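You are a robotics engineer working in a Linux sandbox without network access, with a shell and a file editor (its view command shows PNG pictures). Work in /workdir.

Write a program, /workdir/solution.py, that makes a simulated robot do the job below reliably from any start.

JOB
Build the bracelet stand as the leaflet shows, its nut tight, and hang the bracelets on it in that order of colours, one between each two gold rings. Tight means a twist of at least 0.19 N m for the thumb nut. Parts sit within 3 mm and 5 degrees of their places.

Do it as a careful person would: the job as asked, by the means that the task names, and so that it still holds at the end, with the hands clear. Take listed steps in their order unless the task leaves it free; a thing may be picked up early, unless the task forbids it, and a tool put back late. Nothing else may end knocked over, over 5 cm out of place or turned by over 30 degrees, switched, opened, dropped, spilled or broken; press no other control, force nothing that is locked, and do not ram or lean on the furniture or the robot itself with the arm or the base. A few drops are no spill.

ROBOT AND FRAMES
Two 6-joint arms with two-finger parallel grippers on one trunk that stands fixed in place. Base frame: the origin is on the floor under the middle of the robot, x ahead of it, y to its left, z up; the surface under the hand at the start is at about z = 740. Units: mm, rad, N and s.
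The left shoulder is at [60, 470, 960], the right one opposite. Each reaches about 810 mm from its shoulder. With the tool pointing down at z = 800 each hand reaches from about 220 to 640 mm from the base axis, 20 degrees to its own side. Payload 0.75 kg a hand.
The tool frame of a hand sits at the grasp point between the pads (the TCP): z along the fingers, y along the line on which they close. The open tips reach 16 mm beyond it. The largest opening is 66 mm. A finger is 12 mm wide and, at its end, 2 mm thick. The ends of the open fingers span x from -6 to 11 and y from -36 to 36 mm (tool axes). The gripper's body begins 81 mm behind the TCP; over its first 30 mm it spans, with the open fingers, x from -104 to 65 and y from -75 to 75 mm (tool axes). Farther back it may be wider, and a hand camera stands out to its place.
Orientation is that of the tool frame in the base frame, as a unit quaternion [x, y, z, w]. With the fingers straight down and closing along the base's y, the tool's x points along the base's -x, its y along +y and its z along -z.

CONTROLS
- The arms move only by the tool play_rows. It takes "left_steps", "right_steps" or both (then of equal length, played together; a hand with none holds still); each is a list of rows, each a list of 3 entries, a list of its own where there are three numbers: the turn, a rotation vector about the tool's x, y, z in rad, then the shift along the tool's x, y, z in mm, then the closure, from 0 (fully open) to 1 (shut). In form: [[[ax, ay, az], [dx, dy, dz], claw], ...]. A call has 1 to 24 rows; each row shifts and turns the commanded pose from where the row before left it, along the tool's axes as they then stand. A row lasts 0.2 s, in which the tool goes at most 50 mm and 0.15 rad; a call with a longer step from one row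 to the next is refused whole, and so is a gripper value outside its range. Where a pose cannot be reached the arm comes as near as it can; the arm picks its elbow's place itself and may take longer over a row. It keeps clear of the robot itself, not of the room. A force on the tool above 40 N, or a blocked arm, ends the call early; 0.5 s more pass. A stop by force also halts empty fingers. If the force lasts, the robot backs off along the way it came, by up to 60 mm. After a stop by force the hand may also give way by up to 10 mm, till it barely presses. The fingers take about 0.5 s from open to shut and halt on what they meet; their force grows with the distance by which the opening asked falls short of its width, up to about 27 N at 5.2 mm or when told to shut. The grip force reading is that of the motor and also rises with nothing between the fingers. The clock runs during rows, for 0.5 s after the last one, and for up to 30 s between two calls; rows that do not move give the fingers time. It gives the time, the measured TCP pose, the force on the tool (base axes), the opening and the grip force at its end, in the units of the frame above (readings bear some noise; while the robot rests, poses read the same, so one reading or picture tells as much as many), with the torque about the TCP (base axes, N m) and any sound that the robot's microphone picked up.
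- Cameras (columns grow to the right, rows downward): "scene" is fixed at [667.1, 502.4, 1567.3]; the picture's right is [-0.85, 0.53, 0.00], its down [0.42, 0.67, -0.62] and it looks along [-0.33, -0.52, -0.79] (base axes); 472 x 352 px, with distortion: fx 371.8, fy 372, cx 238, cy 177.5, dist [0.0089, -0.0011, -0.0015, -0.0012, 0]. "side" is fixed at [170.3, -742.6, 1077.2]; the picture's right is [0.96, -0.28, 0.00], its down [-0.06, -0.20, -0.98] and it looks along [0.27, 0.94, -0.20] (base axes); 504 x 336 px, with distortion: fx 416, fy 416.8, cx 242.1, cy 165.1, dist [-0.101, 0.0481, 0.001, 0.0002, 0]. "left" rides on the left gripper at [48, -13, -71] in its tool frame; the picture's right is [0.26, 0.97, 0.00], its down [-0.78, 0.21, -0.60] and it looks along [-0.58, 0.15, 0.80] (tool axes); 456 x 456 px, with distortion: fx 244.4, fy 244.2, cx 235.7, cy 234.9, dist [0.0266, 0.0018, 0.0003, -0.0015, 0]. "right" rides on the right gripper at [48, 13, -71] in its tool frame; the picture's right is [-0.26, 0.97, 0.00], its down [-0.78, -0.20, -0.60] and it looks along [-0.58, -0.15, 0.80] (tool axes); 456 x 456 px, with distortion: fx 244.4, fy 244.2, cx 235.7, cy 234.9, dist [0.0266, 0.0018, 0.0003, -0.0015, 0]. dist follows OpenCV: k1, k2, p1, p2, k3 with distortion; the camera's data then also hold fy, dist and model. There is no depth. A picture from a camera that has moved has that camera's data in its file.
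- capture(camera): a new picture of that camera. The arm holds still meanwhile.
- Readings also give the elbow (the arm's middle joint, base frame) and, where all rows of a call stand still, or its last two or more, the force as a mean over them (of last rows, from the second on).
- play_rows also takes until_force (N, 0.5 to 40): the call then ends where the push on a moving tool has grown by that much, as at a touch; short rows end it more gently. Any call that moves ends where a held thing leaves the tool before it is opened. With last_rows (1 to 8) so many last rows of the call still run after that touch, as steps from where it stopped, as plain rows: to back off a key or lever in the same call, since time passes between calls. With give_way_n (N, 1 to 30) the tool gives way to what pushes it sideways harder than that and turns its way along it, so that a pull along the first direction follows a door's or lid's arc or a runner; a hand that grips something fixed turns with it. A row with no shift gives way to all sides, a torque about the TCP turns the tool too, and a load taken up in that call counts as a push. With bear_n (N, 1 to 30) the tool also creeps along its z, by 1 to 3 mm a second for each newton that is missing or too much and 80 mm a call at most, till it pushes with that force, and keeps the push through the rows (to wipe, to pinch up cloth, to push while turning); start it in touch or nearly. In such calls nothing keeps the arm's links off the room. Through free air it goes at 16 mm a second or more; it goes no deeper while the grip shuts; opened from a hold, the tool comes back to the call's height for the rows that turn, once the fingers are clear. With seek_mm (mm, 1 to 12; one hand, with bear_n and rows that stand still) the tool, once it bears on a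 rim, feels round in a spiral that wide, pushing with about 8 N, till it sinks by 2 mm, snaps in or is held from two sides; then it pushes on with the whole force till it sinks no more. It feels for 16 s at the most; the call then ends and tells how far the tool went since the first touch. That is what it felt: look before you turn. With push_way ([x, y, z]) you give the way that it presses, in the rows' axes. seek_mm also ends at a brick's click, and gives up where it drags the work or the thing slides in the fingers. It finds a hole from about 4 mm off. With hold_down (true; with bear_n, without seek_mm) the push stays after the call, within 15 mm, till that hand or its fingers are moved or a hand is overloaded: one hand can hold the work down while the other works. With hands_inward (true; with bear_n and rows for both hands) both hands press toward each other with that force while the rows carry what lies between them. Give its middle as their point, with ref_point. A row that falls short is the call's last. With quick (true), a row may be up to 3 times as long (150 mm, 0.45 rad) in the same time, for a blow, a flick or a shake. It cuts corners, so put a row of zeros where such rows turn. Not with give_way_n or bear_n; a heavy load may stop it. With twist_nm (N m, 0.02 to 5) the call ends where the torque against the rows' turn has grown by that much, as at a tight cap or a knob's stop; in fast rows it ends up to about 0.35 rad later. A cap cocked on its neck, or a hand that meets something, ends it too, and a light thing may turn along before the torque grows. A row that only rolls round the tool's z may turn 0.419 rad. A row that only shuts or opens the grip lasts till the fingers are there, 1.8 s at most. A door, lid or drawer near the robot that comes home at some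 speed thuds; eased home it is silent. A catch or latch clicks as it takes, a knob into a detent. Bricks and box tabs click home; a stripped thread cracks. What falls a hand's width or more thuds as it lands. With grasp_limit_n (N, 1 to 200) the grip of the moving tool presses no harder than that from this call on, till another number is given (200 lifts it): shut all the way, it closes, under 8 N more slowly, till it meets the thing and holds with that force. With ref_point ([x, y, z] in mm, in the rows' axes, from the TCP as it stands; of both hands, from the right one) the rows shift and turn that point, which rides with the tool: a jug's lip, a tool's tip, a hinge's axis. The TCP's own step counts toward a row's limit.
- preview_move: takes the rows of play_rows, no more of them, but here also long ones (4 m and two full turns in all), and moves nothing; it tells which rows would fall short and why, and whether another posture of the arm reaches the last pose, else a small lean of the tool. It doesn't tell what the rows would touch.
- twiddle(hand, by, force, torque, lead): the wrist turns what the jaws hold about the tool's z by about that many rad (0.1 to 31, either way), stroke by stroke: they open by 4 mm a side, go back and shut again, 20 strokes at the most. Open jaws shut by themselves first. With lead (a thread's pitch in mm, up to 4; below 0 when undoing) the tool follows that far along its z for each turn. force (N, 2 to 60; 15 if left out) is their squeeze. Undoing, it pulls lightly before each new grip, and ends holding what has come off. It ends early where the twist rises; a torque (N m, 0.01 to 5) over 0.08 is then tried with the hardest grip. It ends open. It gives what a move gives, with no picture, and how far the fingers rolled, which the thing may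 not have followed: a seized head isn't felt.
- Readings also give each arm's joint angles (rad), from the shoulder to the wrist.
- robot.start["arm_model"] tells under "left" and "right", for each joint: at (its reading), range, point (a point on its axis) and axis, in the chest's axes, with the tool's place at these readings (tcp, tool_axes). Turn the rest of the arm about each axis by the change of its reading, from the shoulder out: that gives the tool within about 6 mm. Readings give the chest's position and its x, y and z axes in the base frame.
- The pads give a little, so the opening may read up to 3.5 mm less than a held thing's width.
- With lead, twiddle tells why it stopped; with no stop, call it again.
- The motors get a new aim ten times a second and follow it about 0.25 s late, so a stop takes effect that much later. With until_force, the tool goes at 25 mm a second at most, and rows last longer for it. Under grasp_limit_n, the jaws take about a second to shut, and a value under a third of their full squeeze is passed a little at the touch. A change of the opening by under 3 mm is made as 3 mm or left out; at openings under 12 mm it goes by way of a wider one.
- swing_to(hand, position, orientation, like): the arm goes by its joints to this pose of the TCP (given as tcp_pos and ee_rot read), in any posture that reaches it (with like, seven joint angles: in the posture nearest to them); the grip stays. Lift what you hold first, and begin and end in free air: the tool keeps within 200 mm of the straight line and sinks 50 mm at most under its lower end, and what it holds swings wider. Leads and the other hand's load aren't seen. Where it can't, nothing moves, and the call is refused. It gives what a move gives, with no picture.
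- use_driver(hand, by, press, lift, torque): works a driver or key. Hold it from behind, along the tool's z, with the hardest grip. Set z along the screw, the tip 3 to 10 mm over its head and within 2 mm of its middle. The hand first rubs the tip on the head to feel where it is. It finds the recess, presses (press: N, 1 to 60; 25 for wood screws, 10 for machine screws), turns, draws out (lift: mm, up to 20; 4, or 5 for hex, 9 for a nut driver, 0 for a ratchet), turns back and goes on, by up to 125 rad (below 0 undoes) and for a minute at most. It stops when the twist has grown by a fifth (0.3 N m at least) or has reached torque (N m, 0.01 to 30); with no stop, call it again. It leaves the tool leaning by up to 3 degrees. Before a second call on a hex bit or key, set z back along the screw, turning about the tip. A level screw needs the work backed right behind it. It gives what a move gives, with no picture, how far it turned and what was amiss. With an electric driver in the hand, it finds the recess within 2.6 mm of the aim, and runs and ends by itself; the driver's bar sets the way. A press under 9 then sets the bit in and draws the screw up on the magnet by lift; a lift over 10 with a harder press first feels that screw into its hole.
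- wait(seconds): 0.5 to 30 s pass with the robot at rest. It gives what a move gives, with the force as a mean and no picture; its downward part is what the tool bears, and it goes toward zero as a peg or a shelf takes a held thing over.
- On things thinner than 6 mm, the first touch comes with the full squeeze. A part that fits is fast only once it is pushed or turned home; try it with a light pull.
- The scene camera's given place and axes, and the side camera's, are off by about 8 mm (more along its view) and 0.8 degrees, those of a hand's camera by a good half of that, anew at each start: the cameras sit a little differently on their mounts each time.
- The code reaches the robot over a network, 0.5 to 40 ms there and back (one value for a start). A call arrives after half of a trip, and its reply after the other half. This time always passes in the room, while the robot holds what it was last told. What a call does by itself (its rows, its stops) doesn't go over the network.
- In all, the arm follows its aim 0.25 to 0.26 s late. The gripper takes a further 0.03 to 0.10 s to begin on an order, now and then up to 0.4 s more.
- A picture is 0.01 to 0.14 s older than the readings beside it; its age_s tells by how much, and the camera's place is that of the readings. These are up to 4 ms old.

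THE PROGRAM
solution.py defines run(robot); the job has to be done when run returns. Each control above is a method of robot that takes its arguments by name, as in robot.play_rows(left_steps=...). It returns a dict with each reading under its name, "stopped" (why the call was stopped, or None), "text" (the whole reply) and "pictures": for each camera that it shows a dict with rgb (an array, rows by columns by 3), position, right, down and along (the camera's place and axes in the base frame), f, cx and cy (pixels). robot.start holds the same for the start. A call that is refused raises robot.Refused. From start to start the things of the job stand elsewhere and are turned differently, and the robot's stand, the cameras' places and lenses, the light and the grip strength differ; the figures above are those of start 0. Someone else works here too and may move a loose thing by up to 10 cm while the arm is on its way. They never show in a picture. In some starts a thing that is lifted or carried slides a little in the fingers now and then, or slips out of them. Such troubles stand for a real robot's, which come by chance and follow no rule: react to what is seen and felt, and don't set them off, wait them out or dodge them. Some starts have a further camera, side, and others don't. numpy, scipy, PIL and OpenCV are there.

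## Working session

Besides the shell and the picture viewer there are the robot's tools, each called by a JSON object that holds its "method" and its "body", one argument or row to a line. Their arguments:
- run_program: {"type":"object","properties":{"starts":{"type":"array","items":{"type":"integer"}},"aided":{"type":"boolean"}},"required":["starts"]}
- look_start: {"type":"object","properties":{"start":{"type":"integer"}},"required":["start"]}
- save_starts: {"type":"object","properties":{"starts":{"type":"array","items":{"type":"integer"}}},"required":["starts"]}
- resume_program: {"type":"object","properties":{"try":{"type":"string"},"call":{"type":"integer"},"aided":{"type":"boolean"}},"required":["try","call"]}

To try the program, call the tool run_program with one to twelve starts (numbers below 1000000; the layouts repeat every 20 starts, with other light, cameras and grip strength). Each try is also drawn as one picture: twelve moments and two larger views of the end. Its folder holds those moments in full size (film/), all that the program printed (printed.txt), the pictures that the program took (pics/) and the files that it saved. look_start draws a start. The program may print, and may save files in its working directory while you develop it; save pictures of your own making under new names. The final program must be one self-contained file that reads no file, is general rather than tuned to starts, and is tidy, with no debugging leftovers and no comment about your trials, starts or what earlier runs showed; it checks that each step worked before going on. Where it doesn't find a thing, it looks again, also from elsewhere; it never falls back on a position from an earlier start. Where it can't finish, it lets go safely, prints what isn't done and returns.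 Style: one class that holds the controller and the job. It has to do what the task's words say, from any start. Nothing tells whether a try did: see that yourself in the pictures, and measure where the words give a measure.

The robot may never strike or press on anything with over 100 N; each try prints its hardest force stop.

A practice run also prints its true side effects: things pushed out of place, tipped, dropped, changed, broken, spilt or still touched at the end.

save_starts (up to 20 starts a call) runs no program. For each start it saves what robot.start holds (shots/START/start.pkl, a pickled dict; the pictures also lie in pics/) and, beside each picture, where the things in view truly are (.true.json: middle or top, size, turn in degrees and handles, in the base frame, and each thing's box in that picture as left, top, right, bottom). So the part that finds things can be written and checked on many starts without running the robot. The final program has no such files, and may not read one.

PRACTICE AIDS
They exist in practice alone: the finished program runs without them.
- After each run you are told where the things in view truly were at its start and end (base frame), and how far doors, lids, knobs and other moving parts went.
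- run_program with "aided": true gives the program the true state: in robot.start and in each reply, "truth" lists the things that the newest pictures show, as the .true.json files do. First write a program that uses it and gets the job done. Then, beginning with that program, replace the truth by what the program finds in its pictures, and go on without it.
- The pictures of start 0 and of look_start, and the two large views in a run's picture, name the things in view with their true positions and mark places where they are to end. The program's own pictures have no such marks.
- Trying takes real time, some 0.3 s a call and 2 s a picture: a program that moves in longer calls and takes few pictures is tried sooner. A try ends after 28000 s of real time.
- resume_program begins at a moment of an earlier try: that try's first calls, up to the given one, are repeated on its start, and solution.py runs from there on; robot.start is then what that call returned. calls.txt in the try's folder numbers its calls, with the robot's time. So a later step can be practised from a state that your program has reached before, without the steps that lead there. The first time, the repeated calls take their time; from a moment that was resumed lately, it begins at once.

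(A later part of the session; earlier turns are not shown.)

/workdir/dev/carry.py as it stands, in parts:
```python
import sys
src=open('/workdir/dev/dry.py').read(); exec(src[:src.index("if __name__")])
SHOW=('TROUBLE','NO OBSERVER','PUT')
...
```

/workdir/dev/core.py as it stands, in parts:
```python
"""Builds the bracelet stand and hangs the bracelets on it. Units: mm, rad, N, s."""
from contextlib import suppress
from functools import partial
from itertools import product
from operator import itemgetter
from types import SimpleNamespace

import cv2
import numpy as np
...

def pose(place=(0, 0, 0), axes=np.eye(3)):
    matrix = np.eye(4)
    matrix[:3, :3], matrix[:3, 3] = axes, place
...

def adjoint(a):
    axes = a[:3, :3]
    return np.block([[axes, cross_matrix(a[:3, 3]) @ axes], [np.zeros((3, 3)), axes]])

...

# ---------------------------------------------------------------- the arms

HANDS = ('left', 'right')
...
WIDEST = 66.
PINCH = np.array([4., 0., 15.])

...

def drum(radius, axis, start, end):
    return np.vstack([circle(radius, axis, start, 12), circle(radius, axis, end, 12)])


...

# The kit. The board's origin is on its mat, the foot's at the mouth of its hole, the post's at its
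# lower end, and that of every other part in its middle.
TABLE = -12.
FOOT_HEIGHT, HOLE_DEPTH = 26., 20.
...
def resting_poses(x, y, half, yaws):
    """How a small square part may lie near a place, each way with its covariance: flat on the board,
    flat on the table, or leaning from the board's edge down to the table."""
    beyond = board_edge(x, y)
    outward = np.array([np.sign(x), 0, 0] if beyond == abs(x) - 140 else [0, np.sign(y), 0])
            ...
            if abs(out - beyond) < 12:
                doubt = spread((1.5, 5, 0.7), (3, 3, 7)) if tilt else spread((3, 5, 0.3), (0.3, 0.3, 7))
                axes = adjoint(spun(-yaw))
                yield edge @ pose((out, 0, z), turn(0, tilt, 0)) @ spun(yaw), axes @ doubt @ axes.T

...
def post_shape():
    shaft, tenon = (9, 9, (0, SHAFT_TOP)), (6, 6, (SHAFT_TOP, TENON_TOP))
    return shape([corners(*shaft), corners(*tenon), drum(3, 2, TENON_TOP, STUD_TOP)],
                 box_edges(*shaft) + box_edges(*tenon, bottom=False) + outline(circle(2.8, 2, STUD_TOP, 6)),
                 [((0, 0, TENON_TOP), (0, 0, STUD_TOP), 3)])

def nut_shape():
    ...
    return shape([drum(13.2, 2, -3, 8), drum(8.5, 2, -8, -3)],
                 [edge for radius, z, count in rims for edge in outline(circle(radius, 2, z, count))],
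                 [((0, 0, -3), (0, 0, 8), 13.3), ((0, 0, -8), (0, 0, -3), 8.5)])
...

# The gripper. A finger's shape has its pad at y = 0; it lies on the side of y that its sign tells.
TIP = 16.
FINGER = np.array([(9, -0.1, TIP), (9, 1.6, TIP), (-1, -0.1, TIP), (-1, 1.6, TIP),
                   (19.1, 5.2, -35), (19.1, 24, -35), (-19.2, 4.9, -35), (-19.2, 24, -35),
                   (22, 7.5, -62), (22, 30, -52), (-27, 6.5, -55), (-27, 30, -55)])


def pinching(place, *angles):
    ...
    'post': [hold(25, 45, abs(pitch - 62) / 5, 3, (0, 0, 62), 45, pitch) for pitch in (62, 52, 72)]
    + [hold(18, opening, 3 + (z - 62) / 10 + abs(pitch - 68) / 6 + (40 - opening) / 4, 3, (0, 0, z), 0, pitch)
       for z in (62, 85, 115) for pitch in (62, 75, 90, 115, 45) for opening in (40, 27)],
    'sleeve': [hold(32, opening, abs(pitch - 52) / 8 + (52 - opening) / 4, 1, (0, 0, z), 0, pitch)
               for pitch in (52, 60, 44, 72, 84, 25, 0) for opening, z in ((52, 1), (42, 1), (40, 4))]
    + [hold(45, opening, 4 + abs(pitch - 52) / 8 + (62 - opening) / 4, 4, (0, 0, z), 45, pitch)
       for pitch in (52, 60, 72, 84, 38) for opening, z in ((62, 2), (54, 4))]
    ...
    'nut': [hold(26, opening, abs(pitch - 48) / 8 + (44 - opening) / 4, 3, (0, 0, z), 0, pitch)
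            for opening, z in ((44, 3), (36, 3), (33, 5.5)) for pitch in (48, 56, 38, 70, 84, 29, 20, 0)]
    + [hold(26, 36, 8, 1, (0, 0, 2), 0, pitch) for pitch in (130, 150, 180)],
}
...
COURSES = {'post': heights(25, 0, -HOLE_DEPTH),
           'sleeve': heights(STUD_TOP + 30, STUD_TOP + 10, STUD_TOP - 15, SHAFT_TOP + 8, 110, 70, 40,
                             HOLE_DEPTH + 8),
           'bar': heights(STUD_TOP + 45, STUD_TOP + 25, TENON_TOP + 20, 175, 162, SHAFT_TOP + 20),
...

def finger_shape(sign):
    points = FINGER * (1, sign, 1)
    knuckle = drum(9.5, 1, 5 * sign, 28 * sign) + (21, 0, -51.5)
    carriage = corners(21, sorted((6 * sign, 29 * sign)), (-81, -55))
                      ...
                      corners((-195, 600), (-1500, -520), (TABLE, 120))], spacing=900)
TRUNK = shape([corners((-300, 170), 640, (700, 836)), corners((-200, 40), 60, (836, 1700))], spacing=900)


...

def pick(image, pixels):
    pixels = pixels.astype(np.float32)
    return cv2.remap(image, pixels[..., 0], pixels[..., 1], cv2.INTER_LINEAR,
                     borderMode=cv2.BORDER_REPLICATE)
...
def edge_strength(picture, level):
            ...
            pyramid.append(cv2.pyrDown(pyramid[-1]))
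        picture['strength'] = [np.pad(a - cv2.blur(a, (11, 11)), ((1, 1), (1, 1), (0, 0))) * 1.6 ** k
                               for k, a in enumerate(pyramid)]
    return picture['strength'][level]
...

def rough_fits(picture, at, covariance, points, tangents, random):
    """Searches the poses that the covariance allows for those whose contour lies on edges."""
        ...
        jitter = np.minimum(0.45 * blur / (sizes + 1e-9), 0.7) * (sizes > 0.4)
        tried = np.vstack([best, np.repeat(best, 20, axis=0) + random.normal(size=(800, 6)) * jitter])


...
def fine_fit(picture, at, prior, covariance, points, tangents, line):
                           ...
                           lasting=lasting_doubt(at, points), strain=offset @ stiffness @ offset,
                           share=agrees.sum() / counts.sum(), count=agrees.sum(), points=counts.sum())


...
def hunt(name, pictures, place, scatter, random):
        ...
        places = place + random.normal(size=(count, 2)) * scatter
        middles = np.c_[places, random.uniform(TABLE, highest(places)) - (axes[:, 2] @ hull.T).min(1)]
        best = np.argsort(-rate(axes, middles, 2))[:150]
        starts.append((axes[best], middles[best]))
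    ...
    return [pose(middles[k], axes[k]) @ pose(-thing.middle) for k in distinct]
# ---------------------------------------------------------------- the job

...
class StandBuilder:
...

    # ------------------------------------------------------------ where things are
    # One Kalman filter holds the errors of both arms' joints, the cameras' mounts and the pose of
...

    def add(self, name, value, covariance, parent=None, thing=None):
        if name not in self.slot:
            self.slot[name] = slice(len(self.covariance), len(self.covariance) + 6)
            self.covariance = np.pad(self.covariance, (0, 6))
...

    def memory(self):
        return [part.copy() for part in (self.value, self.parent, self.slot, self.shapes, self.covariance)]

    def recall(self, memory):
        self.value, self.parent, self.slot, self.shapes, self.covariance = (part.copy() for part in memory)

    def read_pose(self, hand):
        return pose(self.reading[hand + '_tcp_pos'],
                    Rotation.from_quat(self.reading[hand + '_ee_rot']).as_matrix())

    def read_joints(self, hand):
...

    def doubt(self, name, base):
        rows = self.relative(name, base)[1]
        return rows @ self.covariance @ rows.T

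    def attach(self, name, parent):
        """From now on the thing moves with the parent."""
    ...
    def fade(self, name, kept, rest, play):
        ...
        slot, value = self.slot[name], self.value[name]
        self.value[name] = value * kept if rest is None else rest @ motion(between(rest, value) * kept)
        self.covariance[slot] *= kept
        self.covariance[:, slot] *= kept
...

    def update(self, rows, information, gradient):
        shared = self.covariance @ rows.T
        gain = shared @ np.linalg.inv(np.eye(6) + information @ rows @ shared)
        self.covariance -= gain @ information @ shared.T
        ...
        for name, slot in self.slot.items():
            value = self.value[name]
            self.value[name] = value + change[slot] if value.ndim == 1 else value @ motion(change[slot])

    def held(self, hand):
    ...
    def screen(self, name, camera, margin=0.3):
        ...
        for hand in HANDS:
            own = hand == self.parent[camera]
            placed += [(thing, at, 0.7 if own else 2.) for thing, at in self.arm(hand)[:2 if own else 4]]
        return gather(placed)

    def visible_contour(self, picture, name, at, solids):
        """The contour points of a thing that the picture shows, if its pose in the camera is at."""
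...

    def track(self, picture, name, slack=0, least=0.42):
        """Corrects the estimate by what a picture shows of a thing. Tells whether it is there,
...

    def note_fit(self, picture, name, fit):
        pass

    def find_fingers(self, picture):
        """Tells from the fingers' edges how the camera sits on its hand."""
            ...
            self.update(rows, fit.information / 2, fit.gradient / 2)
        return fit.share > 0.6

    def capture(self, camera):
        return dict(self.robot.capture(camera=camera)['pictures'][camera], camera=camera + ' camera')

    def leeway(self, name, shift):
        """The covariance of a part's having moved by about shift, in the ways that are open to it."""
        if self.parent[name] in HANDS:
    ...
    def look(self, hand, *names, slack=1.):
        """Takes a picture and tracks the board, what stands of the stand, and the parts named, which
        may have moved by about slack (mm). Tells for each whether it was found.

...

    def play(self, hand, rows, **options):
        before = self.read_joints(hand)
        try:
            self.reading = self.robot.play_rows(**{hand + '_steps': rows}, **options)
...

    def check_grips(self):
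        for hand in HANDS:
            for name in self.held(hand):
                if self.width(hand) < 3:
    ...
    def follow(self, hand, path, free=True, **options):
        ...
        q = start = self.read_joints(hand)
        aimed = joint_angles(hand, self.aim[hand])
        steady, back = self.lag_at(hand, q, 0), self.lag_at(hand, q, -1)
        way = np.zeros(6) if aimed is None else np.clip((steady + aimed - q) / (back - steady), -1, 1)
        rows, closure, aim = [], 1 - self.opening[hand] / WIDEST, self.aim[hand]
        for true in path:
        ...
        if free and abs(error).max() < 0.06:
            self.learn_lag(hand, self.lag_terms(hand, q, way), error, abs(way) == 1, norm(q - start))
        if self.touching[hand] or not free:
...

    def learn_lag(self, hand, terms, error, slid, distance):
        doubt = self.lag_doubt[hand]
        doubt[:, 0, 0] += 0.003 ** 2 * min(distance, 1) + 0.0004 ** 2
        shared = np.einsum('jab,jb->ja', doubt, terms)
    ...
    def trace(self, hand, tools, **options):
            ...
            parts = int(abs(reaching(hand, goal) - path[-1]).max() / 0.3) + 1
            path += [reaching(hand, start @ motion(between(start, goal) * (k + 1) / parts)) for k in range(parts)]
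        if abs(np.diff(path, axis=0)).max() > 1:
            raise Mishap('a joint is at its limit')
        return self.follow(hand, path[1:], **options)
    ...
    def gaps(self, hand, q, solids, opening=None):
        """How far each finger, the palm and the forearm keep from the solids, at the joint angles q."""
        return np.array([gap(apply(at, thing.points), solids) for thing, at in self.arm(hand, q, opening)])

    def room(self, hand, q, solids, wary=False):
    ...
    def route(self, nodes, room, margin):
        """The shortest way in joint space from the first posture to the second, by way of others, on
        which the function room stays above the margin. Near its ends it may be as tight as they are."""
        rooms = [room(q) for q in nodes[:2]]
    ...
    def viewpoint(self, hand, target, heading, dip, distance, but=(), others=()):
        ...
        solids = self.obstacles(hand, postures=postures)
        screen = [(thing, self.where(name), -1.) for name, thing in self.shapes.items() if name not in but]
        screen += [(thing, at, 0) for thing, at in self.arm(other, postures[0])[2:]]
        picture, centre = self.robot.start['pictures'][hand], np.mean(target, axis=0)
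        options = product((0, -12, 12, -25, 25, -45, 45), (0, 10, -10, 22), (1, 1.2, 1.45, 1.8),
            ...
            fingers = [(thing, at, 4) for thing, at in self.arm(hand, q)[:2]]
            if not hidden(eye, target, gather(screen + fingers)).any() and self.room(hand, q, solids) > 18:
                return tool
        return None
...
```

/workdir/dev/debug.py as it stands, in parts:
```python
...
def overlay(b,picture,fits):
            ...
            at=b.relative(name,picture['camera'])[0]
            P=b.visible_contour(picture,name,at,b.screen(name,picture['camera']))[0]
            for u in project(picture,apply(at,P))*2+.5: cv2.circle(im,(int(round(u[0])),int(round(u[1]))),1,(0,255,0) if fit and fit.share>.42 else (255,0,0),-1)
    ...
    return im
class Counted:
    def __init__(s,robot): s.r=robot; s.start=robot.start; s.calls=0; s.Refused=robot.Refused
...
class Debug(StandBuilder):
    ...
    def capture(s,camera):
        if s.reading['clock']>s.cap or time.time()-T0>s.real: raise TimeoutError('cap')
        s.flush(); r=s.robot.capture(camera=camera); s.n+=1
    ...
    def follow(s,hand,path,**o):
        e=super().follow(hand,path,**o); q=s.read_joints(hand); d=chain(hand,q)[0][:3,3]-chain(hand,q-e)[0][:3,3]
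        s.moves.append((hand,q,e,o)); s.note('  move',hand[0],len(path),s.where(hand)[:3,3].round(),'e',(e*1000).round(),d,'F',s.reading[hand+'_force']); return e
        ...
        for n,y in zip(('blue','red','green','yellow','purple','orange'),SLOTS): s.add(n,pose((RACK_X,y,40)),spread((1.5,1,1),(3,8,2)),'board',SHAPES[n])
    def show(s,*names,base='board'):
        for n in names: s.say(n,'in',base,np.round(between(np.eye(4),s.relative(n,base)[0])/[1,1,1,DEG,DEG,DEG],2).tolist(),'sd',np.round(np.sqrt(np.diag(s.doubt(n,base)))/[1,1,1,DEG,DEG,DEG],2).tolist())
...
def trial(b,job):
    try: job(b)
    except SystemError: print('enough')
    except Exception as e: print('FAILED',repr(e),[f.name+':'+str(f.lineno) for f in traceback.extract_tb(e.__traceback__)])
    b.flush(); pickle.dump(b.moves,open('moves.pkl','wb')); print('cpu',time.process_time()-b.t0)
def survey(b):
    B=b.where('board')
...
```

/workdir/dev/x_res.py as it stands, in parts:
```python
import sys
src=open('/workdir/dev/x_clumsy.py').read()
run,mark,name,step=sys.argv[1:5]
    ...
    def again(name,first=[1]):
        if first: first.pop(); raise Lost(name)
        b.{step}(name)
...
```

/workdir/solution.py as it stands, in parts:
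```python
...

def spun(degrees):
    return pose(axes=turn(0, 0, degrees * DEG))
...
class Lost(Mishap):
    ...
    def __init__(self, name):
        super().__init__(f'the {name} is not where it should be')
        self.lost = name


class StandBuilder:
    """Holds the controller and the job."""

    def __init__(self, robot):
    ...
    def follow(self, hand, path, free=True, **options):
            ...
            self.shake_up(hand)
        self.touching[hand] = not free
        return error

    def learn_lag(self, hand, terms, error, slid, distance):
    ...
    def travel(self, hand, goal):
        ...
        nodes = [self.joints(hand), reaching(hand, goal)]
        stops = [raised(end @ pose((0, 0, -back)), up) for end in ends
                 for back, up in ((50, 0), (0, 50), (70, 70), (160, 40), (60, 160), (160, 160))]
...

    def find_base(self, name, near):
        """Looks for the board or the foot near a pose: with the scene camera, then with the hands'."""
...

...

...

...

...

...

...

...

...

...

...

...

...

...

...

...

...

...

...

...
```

```bash
cd /workdir; python - <<'E'
exec(open('dev/ed.py').read())
# ---------------- a_geometry
sub(A,'''"""Builds the bracelet stand and hangs the bracelets on it. Units: mm, rad, N, s."""''',
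'''"""Builds the bracelet stand and hangs the bracelets on it.

The arms are soft and their readings are off, so all fine work goes by sight: models of the parts
are fitted to the edges in the hand cameras' pictures, and a Kalman filter turns these fits into the
poses of the parts and of the hands. While one hand joins two parts, the other watches from aside.

Units are mm, rad, N and s. Yaws, pitches, headings and dips are in degrees.
"""''')
sub(A,'''    """How a small square part may lie near a place, each way with its covariance: flat on the board,
    flat on the table, or leaning from the board's edge down to the table."""''','''    """How a small square part may lie near a place, each way with its covariance: flat on the
    board, flat on the table, or leaning from the board's edge down to the table."""
    flat, leaning = spread((3, 5, 0.3), (0.3, 0.3, 7)), spread((1.5, 5, 0.7), (3, 3, 7))''')
sub(A,'''                doubt = spread((1.5, 5, 0.7), (3, 3, 7)) if tilt else spread((3, 5, 0.3), (0.3, 0.3, 7))
                axes = adjoint(spun(-yaw))
''','''                axes, doubt = adjoint(spun(-yaw)), leaning if tilt else flat
''')
sub(A,'''    return shape([corners(*shaft), corners(*tenon), drum(3, 2, TENON_TOP, STUD_TOP)],
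                 box_edges(*shaft) + box_edges(*tenon, bottom=False) + outline(circle(2.8, 2, STUD_TOP, 6)),
''','''    edges = box_edges(*shaft) + box_edges(*tenon, bottom=False)
    edges += outline(circle(2.8, 2, STUD_TOP, 6))
    return shape([corners(*shaft), corners(*tenon), drum(3, 2, TENON_TOP, STUD_TOP)], edges,
''')
sub(A,"[edge for radius, z, count in rims for edge in outline(circle(radius, 2, z, count))]","[edge for r, z, count in rims for edge in outline(circle(r, 2, z, count))]")
sub(A,'''    + [hold(18, opening, 3 + (z - 62) / 10 + abs(pitch - 68) / 6 + (40 - opening) / 4, 3, (0, 0, z), 0, pitch)
''','''    + [hold(18, opening, 3 + (z - 62) / 10 + abs(pitch - 68) / 6 + (40 - opening) / 4, 3,
            (0, 0, z), 0, pitch)
''')
sub(A,"for pitch in (52, 60, 44, 72, 84, 25, 0) for opening","for pitch in (52, 60, 44, 72, 84, 25, 0)\n               for opening")
sub(A,"(33, 5.5)) for pitch in","(33, 5.5))\n            for pitch in")
sub(A,'''SHAFT_TOP + 8, 110, 70, 40,
                             HOLE_DEPTH + 8),''','''SHAFT_TOP + 8,
                             110, 70, 40, HOLE_DEPTH + 8),''')
sub(A,"(836, 1700))], spacing=900)","(836, 1700))],\n              spacing=900)")
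sub(A,'''def pose(place=(0, 0, 0), axes=np.eye(3)):
''','''def pose(place=(0, 0, 0), axes=np.eye(3)):
''')
sub(A,'''def adjoint(a):
''','''def adjoint(a):
    """Takes six-vectors from the axes of a pose to those in which it is given."""
''')
sub(A,'''def drum(radius, axis, start, end):
''','''def drum(radius, axis, start, end):
    """The corners of a prism that stands for a cylinder."""
''')
sub(A,"# ---------------------------------------------------------------- the arms\n","# ---------------------------------------------------------------- the arms\n")
sub(A,'''# The kit. The board's origin is on its mat, the foot's at the mouth of its hole, the post's at its
# lower end, and that of every other part in its middle.
''','''# ---------------------------------------------------------------- the kit

# The board's origin is on its mat, the foot's at the mouth of its hole, the post's at its lower
# end, and that of every other part in its middle. Foot, post and bar come in the board's holders,
# and the bracelets in the slots of its racks.
''')
sub(A,'''# The gripper. A finger's shape has its pad at y = 0; it lies on the side of y that its sign tells.
TIP = 16.
FINGER = np.array([(9, -0.1, TIP), (9, 1.6, TIP), (-1, -0.1, TIP), (-1, 1.6, TIP),
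                   (19.1, 5.2, -35), (19.1, 24, -35), (-19.2, 4.9, -35), (-19.2, 24, -35),
                   (22, 7.5, -62), (22, 30, -52), (-27, 6.5, -55), (-27, 30, -55)])

''','''
# ---------------------------------------------------------------- holds and courses
''')
sub(A,'''def finger_shape(sign):
    points = FINGER * (1, sign, 1)
''','''# ---------------------------------------------------------------- keeping clear

def finger_shape(sign):
    """A finger with its pad at y = 0. It lies on the side of y that the sign tells."""
    points = np.array([(9, -0.1, 16), (9, 1.6, 16), (-1, -0.1, 16), (-1, 1.6, 16),
                       (19.1, 5.2, -35), (19.1, 24, -35), (-19.2, 4.9, -35), (-19.2, 24, -35),
                       (22, 7.5, -62), (22, 30, -52), (-27, 6.5, -55), (-27, 30, -55)])
    points[:, 1] *= sign
''')
sub(A,"PINCH = np.array([4., 0., 15.])","PINCH = np.array([4., 0., 15.])  # where the fingertips meet, in the tool's axes")
sub(A,'''SYMMETRIES = {'post\'''','''# The turns that leave each part as it is.
SYMMETRIES = {'post\'''')
# ---------------- b_pictures
sub(B,'''        picture['strength'] = [np.pad(a - cv2.blur(a, (11, 11)), ((1, 1), (1, 1), (0, 0))) * 1.6 ** k
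''','''        border = ((1, 1), (1, 1), (0, 0))
        picture['strength'] = [np.pad(a - cv2.blur(a, (11, 11)), border) * 1.6 ** k
''')
sub(B,'''        tried = np.vstack([best, np.repeat(best, 20, axis=0) + random.normal(size=(800, 6)) * jitter])
''','''        varied = np.repeat(best, 20, axis=0) + random.normal(size=(800, 6)) * jitter
        tried = np.vstack([best, varied])
''')
sub(B,"count=agrees.sum(), points=counts.sum())","count=agrees.sum(),\n                           points=counts.sum())")
sub(B,'''        middles = np.c_[places, random.uniform(TABLE, highest(places)) - (axes[:, 2] @ hull.T).min(1)]
''','''        ground = random.uniform(TABLE, highest(places))
        middles = np.c_[places, ground - (axes[:, 2] @ hull.T).min(1)]
''')
sub(B,'''def pick(image, pixels):
''','''def pick(image, pixels):
    """The values of an image at a grid of pixels."""
''')
import re
for p in (B,C): s=open(p).read(); open(p,'w').write(s.replace('rough_fits','rough_fit'))
# ---------------- c_core
cut(C,"# ---------------------------------------------------------------- the job","    # ------------------------------------------------------------ where things are",'''

# ---------------------------------------------------------------- the controller and the job

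TIGHT = 0.19  # N m

# How far each joint rests from its aim (mrad): a steady part and its growth with the weight's
# torque, then the play that friction leaves to either side, and its growth. They are refined on the
# way.
JOINT_LAG = np.array([(0, 0, 2.2, 0), (-9, 2.2, 2.9, 1.4), (-1, 0, 3, 1.0),
                      (0, 0, 2.2, 0), (1, 0, 2.7, 0), (0, 0, 2, 0)]) / 1000
JOINT_LEVERS = np.array([600, 600, 450, 100, 200, 80])
EASY_WRIST = np.array([0, 0.6, 0])
DETOUR = 20  # what it takes from the merit of a hold if the part has to be taken anew

# Covariances of the joints' errors: fixed, for each N m of weight, changing, and after a push.
ZERO = np.diag(np.array([1.5, 1.5, 1.5, 3, 2.5, 2.5]) * DEG) ** 2
SAG = np.diag(np.array([0.01, 0.2, 0.3, 1, 1, 1]) * DEG) ** 2
SWAY = np.diag([1.2e-3, 1.2e-3, 1.5e-3, 2.5e-3, 2.5e-3, 2.5e-3]) ** 2
STRAIN = np.diag([2e-3, 2e-3, 3e-3, 8e-3, 8e-3, 6e-3]) ** 2

# Covariances of how parts sit or shift.
FOOT_PLAY = spread((1.5, 1.5, 0.01), (0.01, 0.01, 1))
POST_PLAY = spread((0.4, 0.4, 0.3), (1, 1, 2))
RACKED = spread((1.5, 1, 1), (3, 8, 2))
IN_FINGERS = spread((1, 0.2, 1), (0.5, 1.5, 0.5))
FLAT = np.diag([1, 1, 0.01, 0.01, 0.01, 1])

# The middle of the table's area that both arms reach, round which the board is looked for.
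WITHIN_REACH = pose((480, 0, 740 - TABLE))

# Places on the board to look at: first those that cover it, then others in between.
SURVEY = ((-10, 200), (-10, -200), (120, 200), (120, -200), (-140, 190), (-140, -190), (130, 0),
          (-100, -1))
SECOND_SURVEY = ((60, 300), (60, -300), (-80, 310), (-80, -310), (60, 90), (60, -90), (170, 110),
                 (170, -110), (170, 300), (170, -300), (-170, 60))


def lost(name):
    """The error for a thing that is not where it should be, and has to be looked for."""
    error = RuntimeError(f'the {name} is not where it should be')
    error.missing = name
    return error


class StandBuilder:
    """Holds the controller and the job. Whatever does not go as planned raises a RuntimeError."""

    def __init__(self, robot):
        self.robot, self.reading = robot, robot.start
        self.random = np.random.default_rng(1)
        self.value, self.parent, self.slot, self.shapes = {}, {}, {}, {}
        self.covariance = np.zeros((0, 0))
        self.aim, self.opening, self.lag, self.lag_doubt = {}, {}, {}, {}
        self.touching = dict.fromkeys(HANDS, False)
        self.seats, self.lying, self.done, self.troubles = {}, set(), [], []
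        self.site, self.picture = WITHIN_REACH, None
        pictures = robot.start['pictures']
        for hand in HANDS:
            self.aim[hand], self.opening[hand] = self.read_pose(hand), WIDEST
            self.lag[hand] = JOINT_LAG.copy()
            self.lag_doubt[hand] = np.tile(np.diag([3e-3, 5e-4, 1e-3, 3e-4]) ** 2, (6, 1, 1))
            for error, covariance in ((' zero', ZERO), (' sag', SAG), (' sway', SWAY)):
                self.add(hand + error, np.zeros(6), covariance)
            mount = inverse(self.read_pose(hand)) @ camera_pose(pictures[hand])
            self.add(hand + ' camera', mount, spread(4.5, 0.35), hand)
        self.add('scene camera', camera_pose(pictures['scene']), spread((8, 8, 14), 0.8))

''')
sub(C,'''    def add(self, name, value, covariance, parent=None, thing=None):
''','''    def add(self, name, value, covariance, parent=None, thing=None):
        """Starts the estimate of a pose, or of six joint errors, afresh."""
''')
cut(C,"    def memory(self):","    def read_pose",'''    def memory(self):
        """A copy of the estimate, to go back to."""
        parts = self.value, self.parent, self.slot, self.shapes, self.covariance
        return [part.copy() for part in parts]

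    def recall(self, memory):
        parts = [part.copy() for part in memory]
        self.value, self.parent, self.slot, self.shapes, self.covariance = parts

''')
sub(C,'''    def doubt(self, name, base):
        rows = self.relative(name, base)[1]
        return rows @ self.covariance @ rows.T

''','')
sub(C,'''        self.value[name] = value * kept if rest is None else rest @ motion(between(rest, value) * kept)
''','''        if rest is None:
            self.value[name] = value * kept
        else:
            self.value[name] = rest @ motion(between(rest, value) * kept)
''')
sub(C,'''    def update(self, rows, information, gradient):
''','''    def update(self, rows, information, gradient):
        """The filter's update by a measured pose, given in information form."""
''')
sub(C,'''            value = self.value[name]
            self.value[name] = value + change[slot] if value.ndim == 1 else value @ motion(change[slot])
''','''            value, step = self.value[name], change[slot]
            self.value[name] = value + step if value.ndim == 1 else value @ motion(step)
''')
sub(C,'''            own = hand == self.parent[camera]
            placed += [(thing, at, 0.7 if own else 2.) for thing, at in self.arm(hand)[:2 if own else 4]]
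''','''            count, grown = (2, 0.7) if hand == self.parent[camera] else (4, 2.)
            placed += [(thing, at, grown) for thing, at in self.arm(hand)[:count]]
''')
cut(C,"    def visible_contour(","    def track(",'''    def visible_contour(self, picture, name, at):
        """The contour points of a thing that the picture shows, if its pose in the camera is at."""
        thing, solids = self.shapes[name], self.screen(name, picture['camera'])
        camera = self.where(picture['camera'])
        for spacing in (5, 2.5):
            points, tangents, line = contour(picture, thing, inverse(at)[:3, 3], spacing)
            keep = np.flatnonzero(in_view(picture, apply(at, points)))
            keep = keep[~hidden(camera[:3, 3], apply(camera @ at, points[keep]), solids)]
            if len(keep) > 50:
                break
        return points[keep], tangents[keep], line[keep]

    def fit(self, picture, name, slack, searches=1):
        """Fits a thing to a picture, allowing for it to have moved by the slack."""
        own = self.value[name]
        prior, rows = self.relative(name, picture['camera'])
        points, tangents, line = self.visible_contour(picture, name, prior)
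        if len(points) < 15:
            return None
        covariance = rows @ self.covariance @ rows.T + slack + spread(0.5, 0.1)
        fits = [fine_fit(picture, prior, prior, covariance, points, tangents, line)]
        for search in range(searches):
            if search and fits[0].share > 0.55:
                break
            some = self.random.permutation(len(points))[:250]
            start = rough_fit(picture, prior, covariance, points[some], tangents[some], self.random)
            self.value[name] = own @ inverse(prior) @ start
            seen = self.visible_contour(picture, name, start)
            self.value[name] = own
            if len(seen[0]) >= 15:
                fits.append(fine_fit(picture, start, prior, covariance, *seen))
        most = max(fit.points for fit in fits)
        return max(fits, key=lambda fit: (fit.count - 0.3 * fit.points) / most - 0.012 * fit.strain)

''')
sub(C,'''        fits = [fine_fit(picture, rough_fit(picture, prior, covariance, points, tangents, self.random),
                         prior, covariance, points, tangents, line) for _ in range(3)]
''','''        fits = []
        for _ in range(3):
            start = rough_fit(picture, prior, covariance, points, tangents, self.random)
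            fits.append(fine_fit(picture, start, prior, covariance, points, tangents, line))
''')
sub(C,'''        return fit.share > 0.6
''','')
sub(C,'''    def note_fit(self, picture, name, fit):
        pass

''','')
sub(C,'''        return dict(self.robot.capture(camera=camera)['pictures'][camera], camera=camera + ' camera')
''','''        picture = self.robot.capture(camera=camera)['pictures'][camera]
        return dict(picture, camera=camera + ' camera')
''')
sub(C,"by about shift, in the ways that are open to it.","by about shift, in the ways open to it.")
sub(C,'''and the parts named, which
        may have moved by about slack (mm).''','''and the parts named,
        which may have moved by about slack (mm).''')
sub(C,'''    def play(self, hand, rows, **options):
''','''    def play(self, hand, rows, **options):
        """Plays rows, keeps count of the arm's aim, and checks that all went well."""
''')
sub(C,'''    def check_grips(self):
''','''    def check_grips(self):
        """Notices a part that has slipped out of the fingers."""
''')
sub(C,'''        aimed = joint_angles(hand, self.aim[hand])
        steady, back = self.lag_at(hand, q, 0), self.lag_at(hand, q, -1)
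        way = np.zeros(6) if aimed is None else np.clip((steady + aimed - q) / (back - steady), -1, 1)
''','''        aimed, way = joint_angles(hand, self.aim[hand]), np.zeros(6)
        if aimed is not None:
            steady, back = self.lag_at(hand, q, 0), self.lag_at(hand, q, -1)
            way = np.clip((steady + aimed - q) / (back - steady), -1, 1)
''')
sub(C,"self.learn_lag(hand, self.lag_terms(hand, q, way), error, abs(way) == 1, norm(q - start))","self.learn_lag(hand, q, way, error, norm(q - start))")
sub(C,'''    def learn_lag(self, hand, terms, error, slid, distance):
        doubt = self.lag_doubt[hand]
''','''    def learn_lag(self, hand, q, way, error, distance):
        """Refines the lag of each joint that has turned far enough to take up its play."""
        terms, doubt, slid = self.lag_terms(hand, q, way), self.lag_doubt[hand], abs(way) == 1
''')
sub(C,'''            path += [reaching(hand, start @ motion(between(start, goal) * (k + 1) / parts)) for k in range(parts)]
''','''            path += [reaching(hand, start @ motion(between(start, goal) * (k + 1) / parts))
                     for k in range(parts)]
''')
sub(C,'''        """How far each finger, the palm and the forearm keep from the solids, at the joint angles q."""
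        return np.array([gap(apply(at, thing.points), solids) for thing, at in self.arm(hand, q, opening)])
''','''        """How far each finger, the palm and the forearm keep from the solids, at the angles q."""
        return np.array([gap(apply(at, thing.points), solids)
                         for thing, at in self.arm(hand, q, opening)])
''')
sub(C,'''by way of others, on
        which the function room stays above the margin. Near its ends it may be as tight as they are."""''','''by way of others,
        on which the function room stays above the margin. Near its ends it may be tighter."""''')
sub(C,'''        screen = [(thing, self.where(name), -1.) for name, thing in self.shapes.items() if name not in but]
''','''        screen = [(thing, self.where(name), -1.) for name, thing in self.shapes.items()
                  if name not in but]
''')
sub(C,'''            if not hidden(eye, target, gather(screen + fingers)).any() and self.room(hand, q, solids) > 18:
''','''            blocked = hidden(eye, target, gather(screen + fingers)).any()
            if not blocked and self.room(hand, q, solids) > 18:
''')
E
grep -n "return self.follow\|return self.trace\|return error\|= self.follow\|= self.move\|= self.trace\|find_fingers\|\.doubt(" src/*.py dev/debug.py
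```

```text
src/c_core.py:43:    return error
src/c_core.py:249:            return error @ np.linalg.solve(doubt, error)
src/c_core.py:264:    def find_fingers(self, picture):
src/c_core.py:396:        return error
src/c_core.py:423:        return self.follow(hand, path[1:], **options)
src/c_core.py:432:        return self.trace(hand, tools, **options)
src/c_core.py:513:                return self.follow(hand, path)
src/d_find.py:207:            self.find_fingers(dict(self.robot.start['pictures'][hand], camera=hand + ' camera'))
dev/debug.py:82:        for n in names: s.say(n,'in',base,np.round(between(np.eye(4),s.relative(n,base)[0])/[1,1,1,DEG,DEG,DEG],2).tolist(),'sd',np.round(np.sqrt(np.diag(s.doubt(n,base)))/[1,1,1,DEG,DEG,DEG],2).tolist())
dev/debug.py:90:    for h in HANDS: b.find_fingers(dict(robot.start['pictures'][h],camera=h+' camera'))
```

```bash
cd /workdir; python - <<'E'
exec(open('dev/ed.py').read())
sub(C,"        self.touching[hand] = not free\n        return error\n","        self.touching[hand] = not free\n")
sub(C,"return self.follow(hand, path[1:], **options)","self.follow(hand, path[1:], **options)")
sub(C,"return self.trace(hand, tools, **options)","self.trace(hand, tools, **options)")
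sub(C,"                return self.follow(hand, path)\n","                self.follow(hand, path)\n                return\n")
G='/workdir/dev/debug.py'
sub(G,"e=super().follow(hand,path,**o); q=s.read_joints(hand);","g=path[-1]-s.joint_error(hand,path[-1]); super().follow(hand,path,**o); q=s.read_joints(hand); e=q-g;")
sub(G,"b.visible_contour(picture,name,at,b.screen(name,picture['camera']))","b.visible_contour(picture,name,at)")
sub(G,"raise TimeoutError('cap')","raise Enough('cap')")
sub(G,"class Counted:","class Enough(BaseException): pass\nclass Counted:")
sub(G,"except SystemError: print('enough')","except Enough as e: print('enough',e)")
sub(G,"    def show(s,","    def doubt(s,n,base): r=s.relative(n,base)[1]; return r@s.covariance@r.T\n    def show(s,")
sub('/workdir/dev/x_clumsy.py',"SystemError","Enough")
sub('/workdir/dev/x_res.py',"raise Lost","raise lost")
# ---------------- d_find
cut(D,"    def find_base(","    def scan(",'''    def find_base(self, name, near):
        """Looks for the board or the foot round a pose, ever wider, with one camera after another."""
        if name == 'board':
            spacing, doubt = 50, spread((35, 35, 1), (0.05, 0.05, 3))
        else:
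            spacing, doubt = 33, spread((20, 20, 0.2), (0.1, 0.1, 10))
        sweeps = (100, [0]), (200, [0, -10, 10]), (100, [-20, 20, -30, 30, -50, 50])
        for camera, (reach, yaws) in product(('scene',) + HANDS, sweeps):
            steps = range(-reach, reach + 1, spacing)
            guesses = [(near @ pose((x, y, 0)) @ spun(yaw), doubt)
                       for x, y, yaw in product(steps, steps, yaws)]
            if self.discover([self.capture(camera)], name, self.parent.get(name), guesses, 0.55):
                return
            self.clear_off()
        raise Mishap(f'the {name} is nowhere to be seen')

    def shown(self, picture, points):
        """The pixels of those points on the board that nothing known hides in a picture."""
        camera, points = self.where(picture['camera']), apply(self.where('board'), points)
        seen = apply(inverse(camera), points)
        covered = hidden(camera[:3, 3], points, self.screen(None, picture['camera']))
        return project(picture, seen[in_view(picture, seen) & ~covered])

    def gold_spots(self, picture):
        """The places on and round the board where a picture shows gold that is nothing known."""
        x, y = np.mgrid[-200:220:3., -420:420:3.]
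        z = np.interp(board_edge(x, y), (0, 25), (13, 1))
        camera = self.where(picture['camera'])
        places = apply(self.where('board'), np.stack([x, y, z], -1))
        seen = apply(inverse(camera), places)
        gold = pick(np.float32(goldness(picture)), project(picture, seen)) * in_view(picture, seen)
        some = gold > 0.1
        solids = self.screen(None, picture['camera'], margin=3)
        gold[some] *= ~hidden(camera[:3, 3], places[some], solids)
        gold[abs(board_edge(x, y)) < 7] *= 0.5
        gold = cv2.GaussianBlur(gold, (0, 0), 3.5)
        peaks = np.argwhere((gold == cv2.dilate(gold, np.ones((9, 9)))) & (gold > 0.12))
        return [(x[i, j], y[i, j]) for i, j in sorted(peaks, key=lambda ij: -gold[tuple(ij)])[:4]]

    def spot(self, picture, name):
        """Looks for the sleeve or the nut in a picture. Tells whether it is there."""
        self.shapes.pop(name, None)
        half, yaws = (16, range(0, 90, 18)) if name == 'sleeve' else (11, [0])
        guesses = [guess for x, y in self.gold_spots(picture)
                   for guess in resting_poses(x, y, half, yaws)]
        found = self.discover([picture], name, 'board', guesses, 0.45)
        if found and self.value[name][2, 2] > np.cos(2 * DEG):
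            self.lying.add(name)
        elif found:
            self.lying.discard(name)
        return found

''')
sub(D,"with the nearer hand. Tells whether that can be done.","with the nearer hand. Tells whether it can.")
sub(D,"self.visible_contour(picture, name, at, self.screen(name, camera))","self.visible_contour(picture, name, at)")
sub(D,'''            return kept + [mate @ at @ spun(yaw) for at in COURSES[name][2:] for yaw in range(-30, 46, 15)]
''','''            return kept + [mate @ at @ spun(yaw)
                           for at, yaw in product(COURSES[name][2:], range(-30, 46, 15))]
''')
cut(D,"    def colouring(","    def candidates(",'''    def colouring(self, picture, name, at):
        """How well a picture's colours suit a missing part at a pose on the board, from 0 to 1."""
        thing = SHAPES[name]
        pixels = self.shown(picture, apply(at, thing.beads if name in BAYS else thing.points * 0.9))
        return pick(likeness(picture, name), pixels[None]).mean() if len(pixels) else 0

    def plausible(self, pictures, name, at):
        """Whether a missing part at a pose on the board rests on something and has its colour."""
        points = apply(at, SHAPES[name].points)
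        solids = gather([(thing, self.relative(other, 'board')[0], 0)
                         for other, thing in self.shapes.items()])
        afloat = min(gap(points, solids), points[:, 2].min() - TABLE)
        if afloat > 5.5 or afloat < -5.5 and name not in BAYS:
            return False
        colourings = (self.colouring(picture, name, at) for picture in pictures)
        return name in ('post', 'bar') or max(colourings) > 0.3

''')
sub(D,'''        guesses = [(at, spread(2, 160 / SHAPES[name].size)) for at in poses + self.usual_places(name)]
''','''        doubt = spread(2, 160 / SHAPES[name].size)
        guesses = [(at, doubt) for at in poses + self.usual_places(name)]
''')
sub(D,"sorted(SURVEYS[0],","sorted(SURVEY,")
sub(D,"SURVEYS[0] + SURVEYS[1]","SURVEY + SECOND_SURVEY")
cut(D,"    def slot_colour(","    def survey(",'''    def slot_colour(self, y):
        """The colour of the bracelet in a slot, as the latest picture shows it, or None."""
        ring = circle(RING_RADIUS, 1, 0, 60)
        pixels = self.shown(self.picture, ring[ring[:, 2] > 5] + (RACK_X, y, RING_HEIGHT))
        if len(pixels) < 12:
            return None
        return np.median(pick(self.picture['rgb'], pixels[None])[0], axis=0)

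''')
sub(D,"for name in ('sleeve', 'nut') if","for name in GOLDEN if")
# ---------------- e_hands
sub(H,'''            worst = min(worst, 606 - stretch(hand, tool),
                        2 + 80 * spare_angle(q),
''','''            worst = min(worst, 606 - stretch(hand, tool), 2 + 80 * spare_angle(q),
''')
sub(H,'''        return worst + 2 * min(worst - 5, 0) - abs(slant - 55) / 15 - abs(postures[0] - NEUTRAL)[3:].sum() / 3
''','''        awkward = abs(slant - 55) / 15 + abs(postures[0][3:] - EASY_WRIST).sum() / 3
        return worst + 2 * min(worst - 5, 0) - awkward
''')
sub(H,'''                    merit = self.merit(hand, [tool, tool @ pose((0, 0, -26)), tool @ pose((0, 0, -55)),
                                              raised(tool, lift)], way.opening, solids)
''','''                    tools = [tool, behind(tool, 26), behind(tool, 55), raised(tool, lift)]
                    merit = self.merit(hand, tools, way.opening, solids)
''')
sub(A,'''def spun(degrees):''','''def behind(tool, distance):
    """A tool pose drawn back along its fingers."""
    return tool @ pose(-UP * distance)


def spun(degrees):''')
sub(H,"tools + [tools[-1] @ pose((0, 0, -45))]","tools + [behind(tools[-1], 45)]")
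sub(H,"return self.where(name) @ way.tool @ pose((0, 0, -distance))","return behind(self.where(name) @ way.tool, distance)")
sub(C,"raised(end @ pose((0, 0, -back)), up)","raised(behind(end, back), up)")
sub(H,'''        return {hand: [self.best_turn(hand, name, way.tool, way.width)[0] for way in HOLDS[name]] for hand in hands}
''','''        """For each hand, how well each hold suits a part's course."""
        return {hand: [self.best_turn(hand, name, way.tool, way.width)[0] for way in HOLDS[name]]
                for hand in hands}
''')
sub(H,"once it is on its mate. Before that, 0.","once it is on its mate; else 0.")
sub(H,'''            if self.merit(hand, [ready(), ready(26)], way.opening, self.obstacles(hand, but=(name,))) < -25:
''','''            solids = self.obstacles(hand, but=(name,))
            if self.merit(hand, [ready(), ready(26)], way.opening, solids) < -25:
''')
sub(H,'''        goals = [self.where(hand) @ pose((0, 0, -distance)) for distance in (45, 35, 25, 15)]
        self.move(hand, next((goal for goal in goals if joint_angles(hand, goal) is not None), goals[-1]), step=8)
''','''        goals = [behind(self.where(hand), distance) for distance in (45, 35, 25, 15)]
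        within = (goal for goal in goals if joint_angles(hand, goal) is not None)
        self.move(hand, next(within, goals[-1]), step=8)
''')
sub(H,'''            options.append((*self.best_taking(name, self.where(name), prospects, lift, leans=leans), lift))
            if options[-1][0] > -DETOUR:
''','''            best = self.best_taking(name, self.where(name), prospects, lift, leans=leans)
            options.append((*best, lift))
            if best[0] > -DETOUR:
''')
sub(H,'''        for roll, yaw, pitch in product((0, 90, -90, 45, -45, 160), (90, 45), (65, 90, 35)):
            tool = pose((self.site[0, 3] - 65, 45 * side, 1040), tool_axes(-yaw * side, pitch, roll * side))
''','''        place = self.site[0, 3] - 65, 45 * side, self.site[2, 3] + 288
        for roll, yaw, pitch in product((0, 90, -90, 45, -45, 160), (90, 45), (65, 90, 35)):
            tool = pose(place, tool_axes(-yaw * side, pitch, roll * side))
''')
sub(H,'''                offers.append((self.best_taking(name, tool @ self.value[name], prospects, 0, [q])[0], tool))
                if offers[-1][0] > 4:
''','''                merit = self.best_taking(name, tool @ self.value[name], prospects, 0, [q])[0]
                offers.append((merit, tool))
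                if merit > 4:
''')
cut(H,"        for at in self.free_places(name, solids):","        self.release(hand, name, 'board')",'''        for at in self.free_places(name, solids):
            tool = self.tool_for(name, raised(at, 2.5))
            tools = [tool, raised(tool, 30), behind(tool, 45)]
            if self.merit(hand, tools, self.width(hand) + 20, solids) > 2:
                options.append((self.best_taking(name, at, prospects)[0], inverse(board) @ at))
                if options[-1][0] > 7 - len(options) / 8 or len(options) > 150:
                    break
        if not options:
            return False
        rest = max(options, key=itemgetter(0))[1]
        self.say('PUT', name, max(options, key=itemgetter(0))[0], rest[:3, 3])
        self.travel(hand, self.tool_for(name, board @ raised(rest, 30)))
        for height in (8, 0):
            self.look(hand, name)
            goal = self.tool_for(name, self.where('board') @ raised(rest, height))
            self.move(hand, goal, step=4, free=height > 0)
''')
sub(H,'''        Gives that hand, and a function that tells the tool's pose for a pose on the part's course."""''','''        Gives that hand, and a function that tells the tool's pose for a pose on the course."""''')
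sub(H,'''                merit, turned = 1, min(SYMMETRIES[name], key=lambda spin: norm(between(spin, now)[3:]))
            else:
                merit, turned = self.best_turn(hand, name, inverse(self.value[name]), self.width(hand))
''','''                angles = [norm(between(spin, now)[3:]) for spin in SYMMETRIES[name]]
                merit, turned = 1, SYMMETRIES[name][np.argmin(angles)]
            else:
                tool = inverse(self.value[name])
                merit, turned = self.best_turn(hand, name, tool, self.width(hand))
''')
# ---------------- f_job
sub(J,'''"""Feels a held part into its mate with light, circling touches. At the mouth the two just meet."""''','''"""Feels a held part into its mate with light, circling touches. At the mouth they meet."""''')
sub(J,'''            spiral = [above(2.5 - 0.4 * k, aside + 0.12 * k * turn(0, 0, 0.9 * k)[0, :2]) for k in range(17)]
''','''            spiral = [above(2.5 - 0.4 * k, aside + 0.12 * k * turn(0, 0, 0.9 * k)[0, :2])
                      for k in range(17)]
''')
sub(J,'''        self.trace(hand, [tool(pose((0, 0, 32.5)) @ spun(-70 * share)) for share in self.eased(9)], free=False)
''','''        tools = [tool(pose((0, 0, 32.5)) @ spun(-70 * share)) for share in self.eased(9)]
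        self.trace(hand, tools, free=False)
''')
sub(J,'''                if self.merit(hand, [self.nut_tool(yaw + 5, pitch), self.nut_tool(yaw, pitch)], 44, solids) < 3:
''','''                tools = [self.nut_tool(yaw + 5, pitch), self.nut_tool(yaw, pitch)]
                if self.merit(hand, tools, 44, solids) < 3:
''')
sub(J,'''        tools = [self.nut_tool(first + (last - first) * share, pitch) for share in (0.5, 0, 0.25, 0.75, 1)]
''','''        tools = [self.nut_tool(first + (last - first) * share, pitch)
                 for share in (0.5, 0, 0.25, 0.75, 1)]
''')
sub(J,"self.travel(hand, tools[0] @ pose((0, 0, -40)))","self.travel(hand, behind(tools[0], 40))")
sub(J,"self.nut_tool((first + last) / 2, pitch) @ pose((0, 0, -distance)), step=6)","behind(self.nut_tool((first + last) / 2, pitch), distance), step=6)")
sub(J,'''        self.trace(hand, [self.nut_tool(*now + way * share) for share in self.eased(norm(way) / step)], **options)
''','''        tools = [self.nut_tool(*now + way * share) for share in self.eased(norm(way) / step)]
        self.trace(hand, tools, **options)
''')
cut(J,"    def stroke(","    def askew(",'''    def stroke(self, hand, first, last, pitch):
        """Grips the nut, turns it and lets it go. Tells whether it withstood the twist asked for."""
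        self.grip_nut(hand, first, pitch)
        try:
            self.swing(hand, last, pitch, (first - last) / 15, free=False, twist_nm=TIGHT)
        except Mishap as stop:
            if 'torque grew' not in str(stop) and 'left the tool' not in str(stop):
                raise
        reached = 'torque grew' in str(self.reading['stopped'])
        self.let_nut_go(hand)
        return reached

    def tighten(self, name):
        """Runs the nut down in long strokes, then turns it in short, slow ones till it has twice
        withstood the twist that is asked for, or the fingers can do no more."""
        if self.parent[name] in HANDS or not self.progress(name):
            self.start_nut(name)
        self.attach(name, 'bar')
        hand, first, last, pitch = self.attend_nut()
        middle, slow, withstood = (first + last) / 2, 0, 0
        for _ in range(3000 // (first - last) + 18):
            down = self.value[name][2, 3] < NUT_SEAT + 0.6
            yaws = np.clip((first, last), middle - 30, middle + 30) if down else (first, last)
            reached = self.stroke(hand, *yaws, pitch)
            withstood += reached and self.value[name][2, 3] < NUT_SEAT + 1
            slow += down
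            self.say('stroke', reached, slow, self.P(name, 'bar')[2], self.P('bar', 'foot')[5], self.P('foot', 'board')[5], self.T())
            if withstood == 2 or slow == 18:
                break
        else:
            raise Mishap('the nut does not go down')
        if not withstood:
            print(f'Not done: the fingers slip on the nut before its twist reads {TIGHT} N m.')
        self.straighten(hand, middle, pitch)

''')
cut(J,"    def hang(","    # ------------------------------------------------------------ seeing it through",'''    def hang(self, name):
        """Hangs a bracelet in its bay, and takes it again if it is not in the middle of it."""
        for _ in range(3):
            self.thread(name)
            if self.misplaced(name) < 1:
                return

    def faults(self):
        """Looks the finished stand over from both sides. Gives the parts that are out of place."""
        target = apply(self.where('bar'), corners(10, 110, 30))
        for hand in HANDS:
            self.view(hand, target, -45 * SIDE[hand], 25, 260, but=self.shapes)
        for hand in HANDS:
            self.look(hand, *BAYS, slack=2)
        self.say('CHECK', self.P('bar', 'foot'), [(self.offset(name, COURSES[name][-1]).round(1).tolist(), self.skew(name)) for name in BAYS])
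        errors = {**{name: self.misplaced(name) for name in BAYS}, 'bar': self.askew()}
        return [name for name, error in errors.items() if error > 1.1]

    def check(self, _):
        """Puts right what has shifted on the finished stand."""
        faults = self.faults()
        for _ in range(2):
            for name in faults:
                if name in BAYS:
                    self.thread(name)
                else:
                    hand, first, last, pitch = self.attend_nut()
                    self.straighten(hand, (first + last) / 2, pitch)
            faults = faults and self.faults()
        if faults:
            print(f'Not done: these are not quite in their places: {", ".join(faults)}.')

''')
sub(J,'''                 *[(self.mount, name, f'mounting the {name}') for name in ('post', 'sleeve', 'bar')],
''','''                 (self.mount, 'post', 'putting the post into the foot'),
                 (self.mount, 'sleeve', 'sliding the sleeve down the post'),
                 (self.mount, 'bar', 'setting the bar on the post'),
''')
sub(J,"    def recover(self, lost):\n        \"\"\"Takes stock after a mishap: of what the hands hold, and of the thing lost, if any.","    def recover(self, missing):\n        \"\"\"Takes stock after a mishap: of what the hands hold, and of the missing thing, if any.")
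sub(J,'''                    lost = name
        if lost in ('board', 'foot'):
            self.find_base(lost, self.value[lost])
        elif lost and self.parent[lost] not in HANDS:
            self.search(lost)
''','''                    missing = name
        if missing in ('board', 'foot'):
            self.find_base(missing, self.value[missing])
        elif missing and self.parent[missing] not in HANDS:
            self.search(missing)
''')
sub(J,"getattr(self.troubles[-1], 'lost', None)","getattr(self.troubles[-1], 'missing', None)")
sub(J,"                return step(name)\n            except (Mishap, np.linalg.LinAlgError) as trouble:","                step(name)\n                return\n            except Exception as trouble:")
for p in (A,B,C,D,H,J,'/workdir/dev/dry.py'):
    s=open(p).read(); open(p,'w').write(s.replace('Mishap','RuntimeError').replace('raise Lost(','raise lost('))
E
cat > dev/final.py <<'E'
"""Builds the tidy solution.py."""
import glob,re,ast
src=''.join(open(f).read() for f in sorted(glob.glob('/workdir/src/[a-y]_*.py')))
lines=[l for l in src.split('\n') if not re.match(r'\s*(self\.(say|mark|note_fit)\(|self\.dbg|fit\.surprise)',l)]
src='\n'.join(lines).rstrip('\n')+'\n\n\ndef run(robot):\n    StandBuilder(robot).work()\n'
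tree=ast.parse(src)
open('/workdir/solution.py','w').write(src)
for k,l in enumerate(src.split('\n')):
    if len(l)>100 or l!=l.rstrip(): print('long',k+1,l)
used={n.id for n in ast.walk(tree) if isinstance(n,ast.Name) and isinstance(n.ctx,ast.Load)}|{n.attr for n in ast.walk(tree) if isinstance(n,ast.Attribute) and isinstance(n.ctx,ast.Load)}
defined={n.name for n in ast.walk(tree) if isinstance(n,ast.FunctionDef)}|{n.id for n in ast.walk(tree) if isinstance(n,ast.Name) and isinstance(n.ctx,ast.Store)}|{a.asname or a.name for n in ast.walk(tree) if isinstance(n,(ast.Import,ast.ImportFrom)) for a in n.names}|{n.attr for n in ast.walk(tree) if isinstance(n,ast.Attribute) and isinstance(n.ctx,ast.Store)}|{n.arg for n in ast.walk(tree) if isinstance(n,ast.arg)}
print('unused',defined-used)
import builtins
print('undefined',{n.id for n in ast.walk(tree) if isinstance(n,ast.Name)}-defined-set(dir(builtins)))
print('no such attribute',{n.attr for n in ast.walk(tree) if isinstance(n,ast.Attribute) and isinstance(n.value,ast.Name) and n.value.id=='self'}-defined)
for f in ast.walk(tree):
    if isinstance(f,ast.FunctionDef):
        loads={n.id for n in ast.walk(f) if isinstance(n,ast.Name) and isinstance(n.ctx,ast.Load)}
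        left={n.id for n in ast.walk(f) if isinstance(n,ast.Name)}|{a.arg for a in f.args.args}
        if left-loads-{'_','self'}: print('unused in',f.name,left-loads-{'_','self'})
print(len(src.split('\n')),'lines')
E
python dev/final.py
```

```text
long 1394         """Looks for the board or the foot round a pose, ever wider, with one camera after another."""
long 2003         """Grips the nut, turns it and lets it go. Tells whether it withstood the twist asked for."""
unused {'__init__', 'run', '_'}
undefined {'refusal', 'trouble', 'StandBuilder'}
no such attribute set()
unused in survey {'seen'}
2194 lines
```

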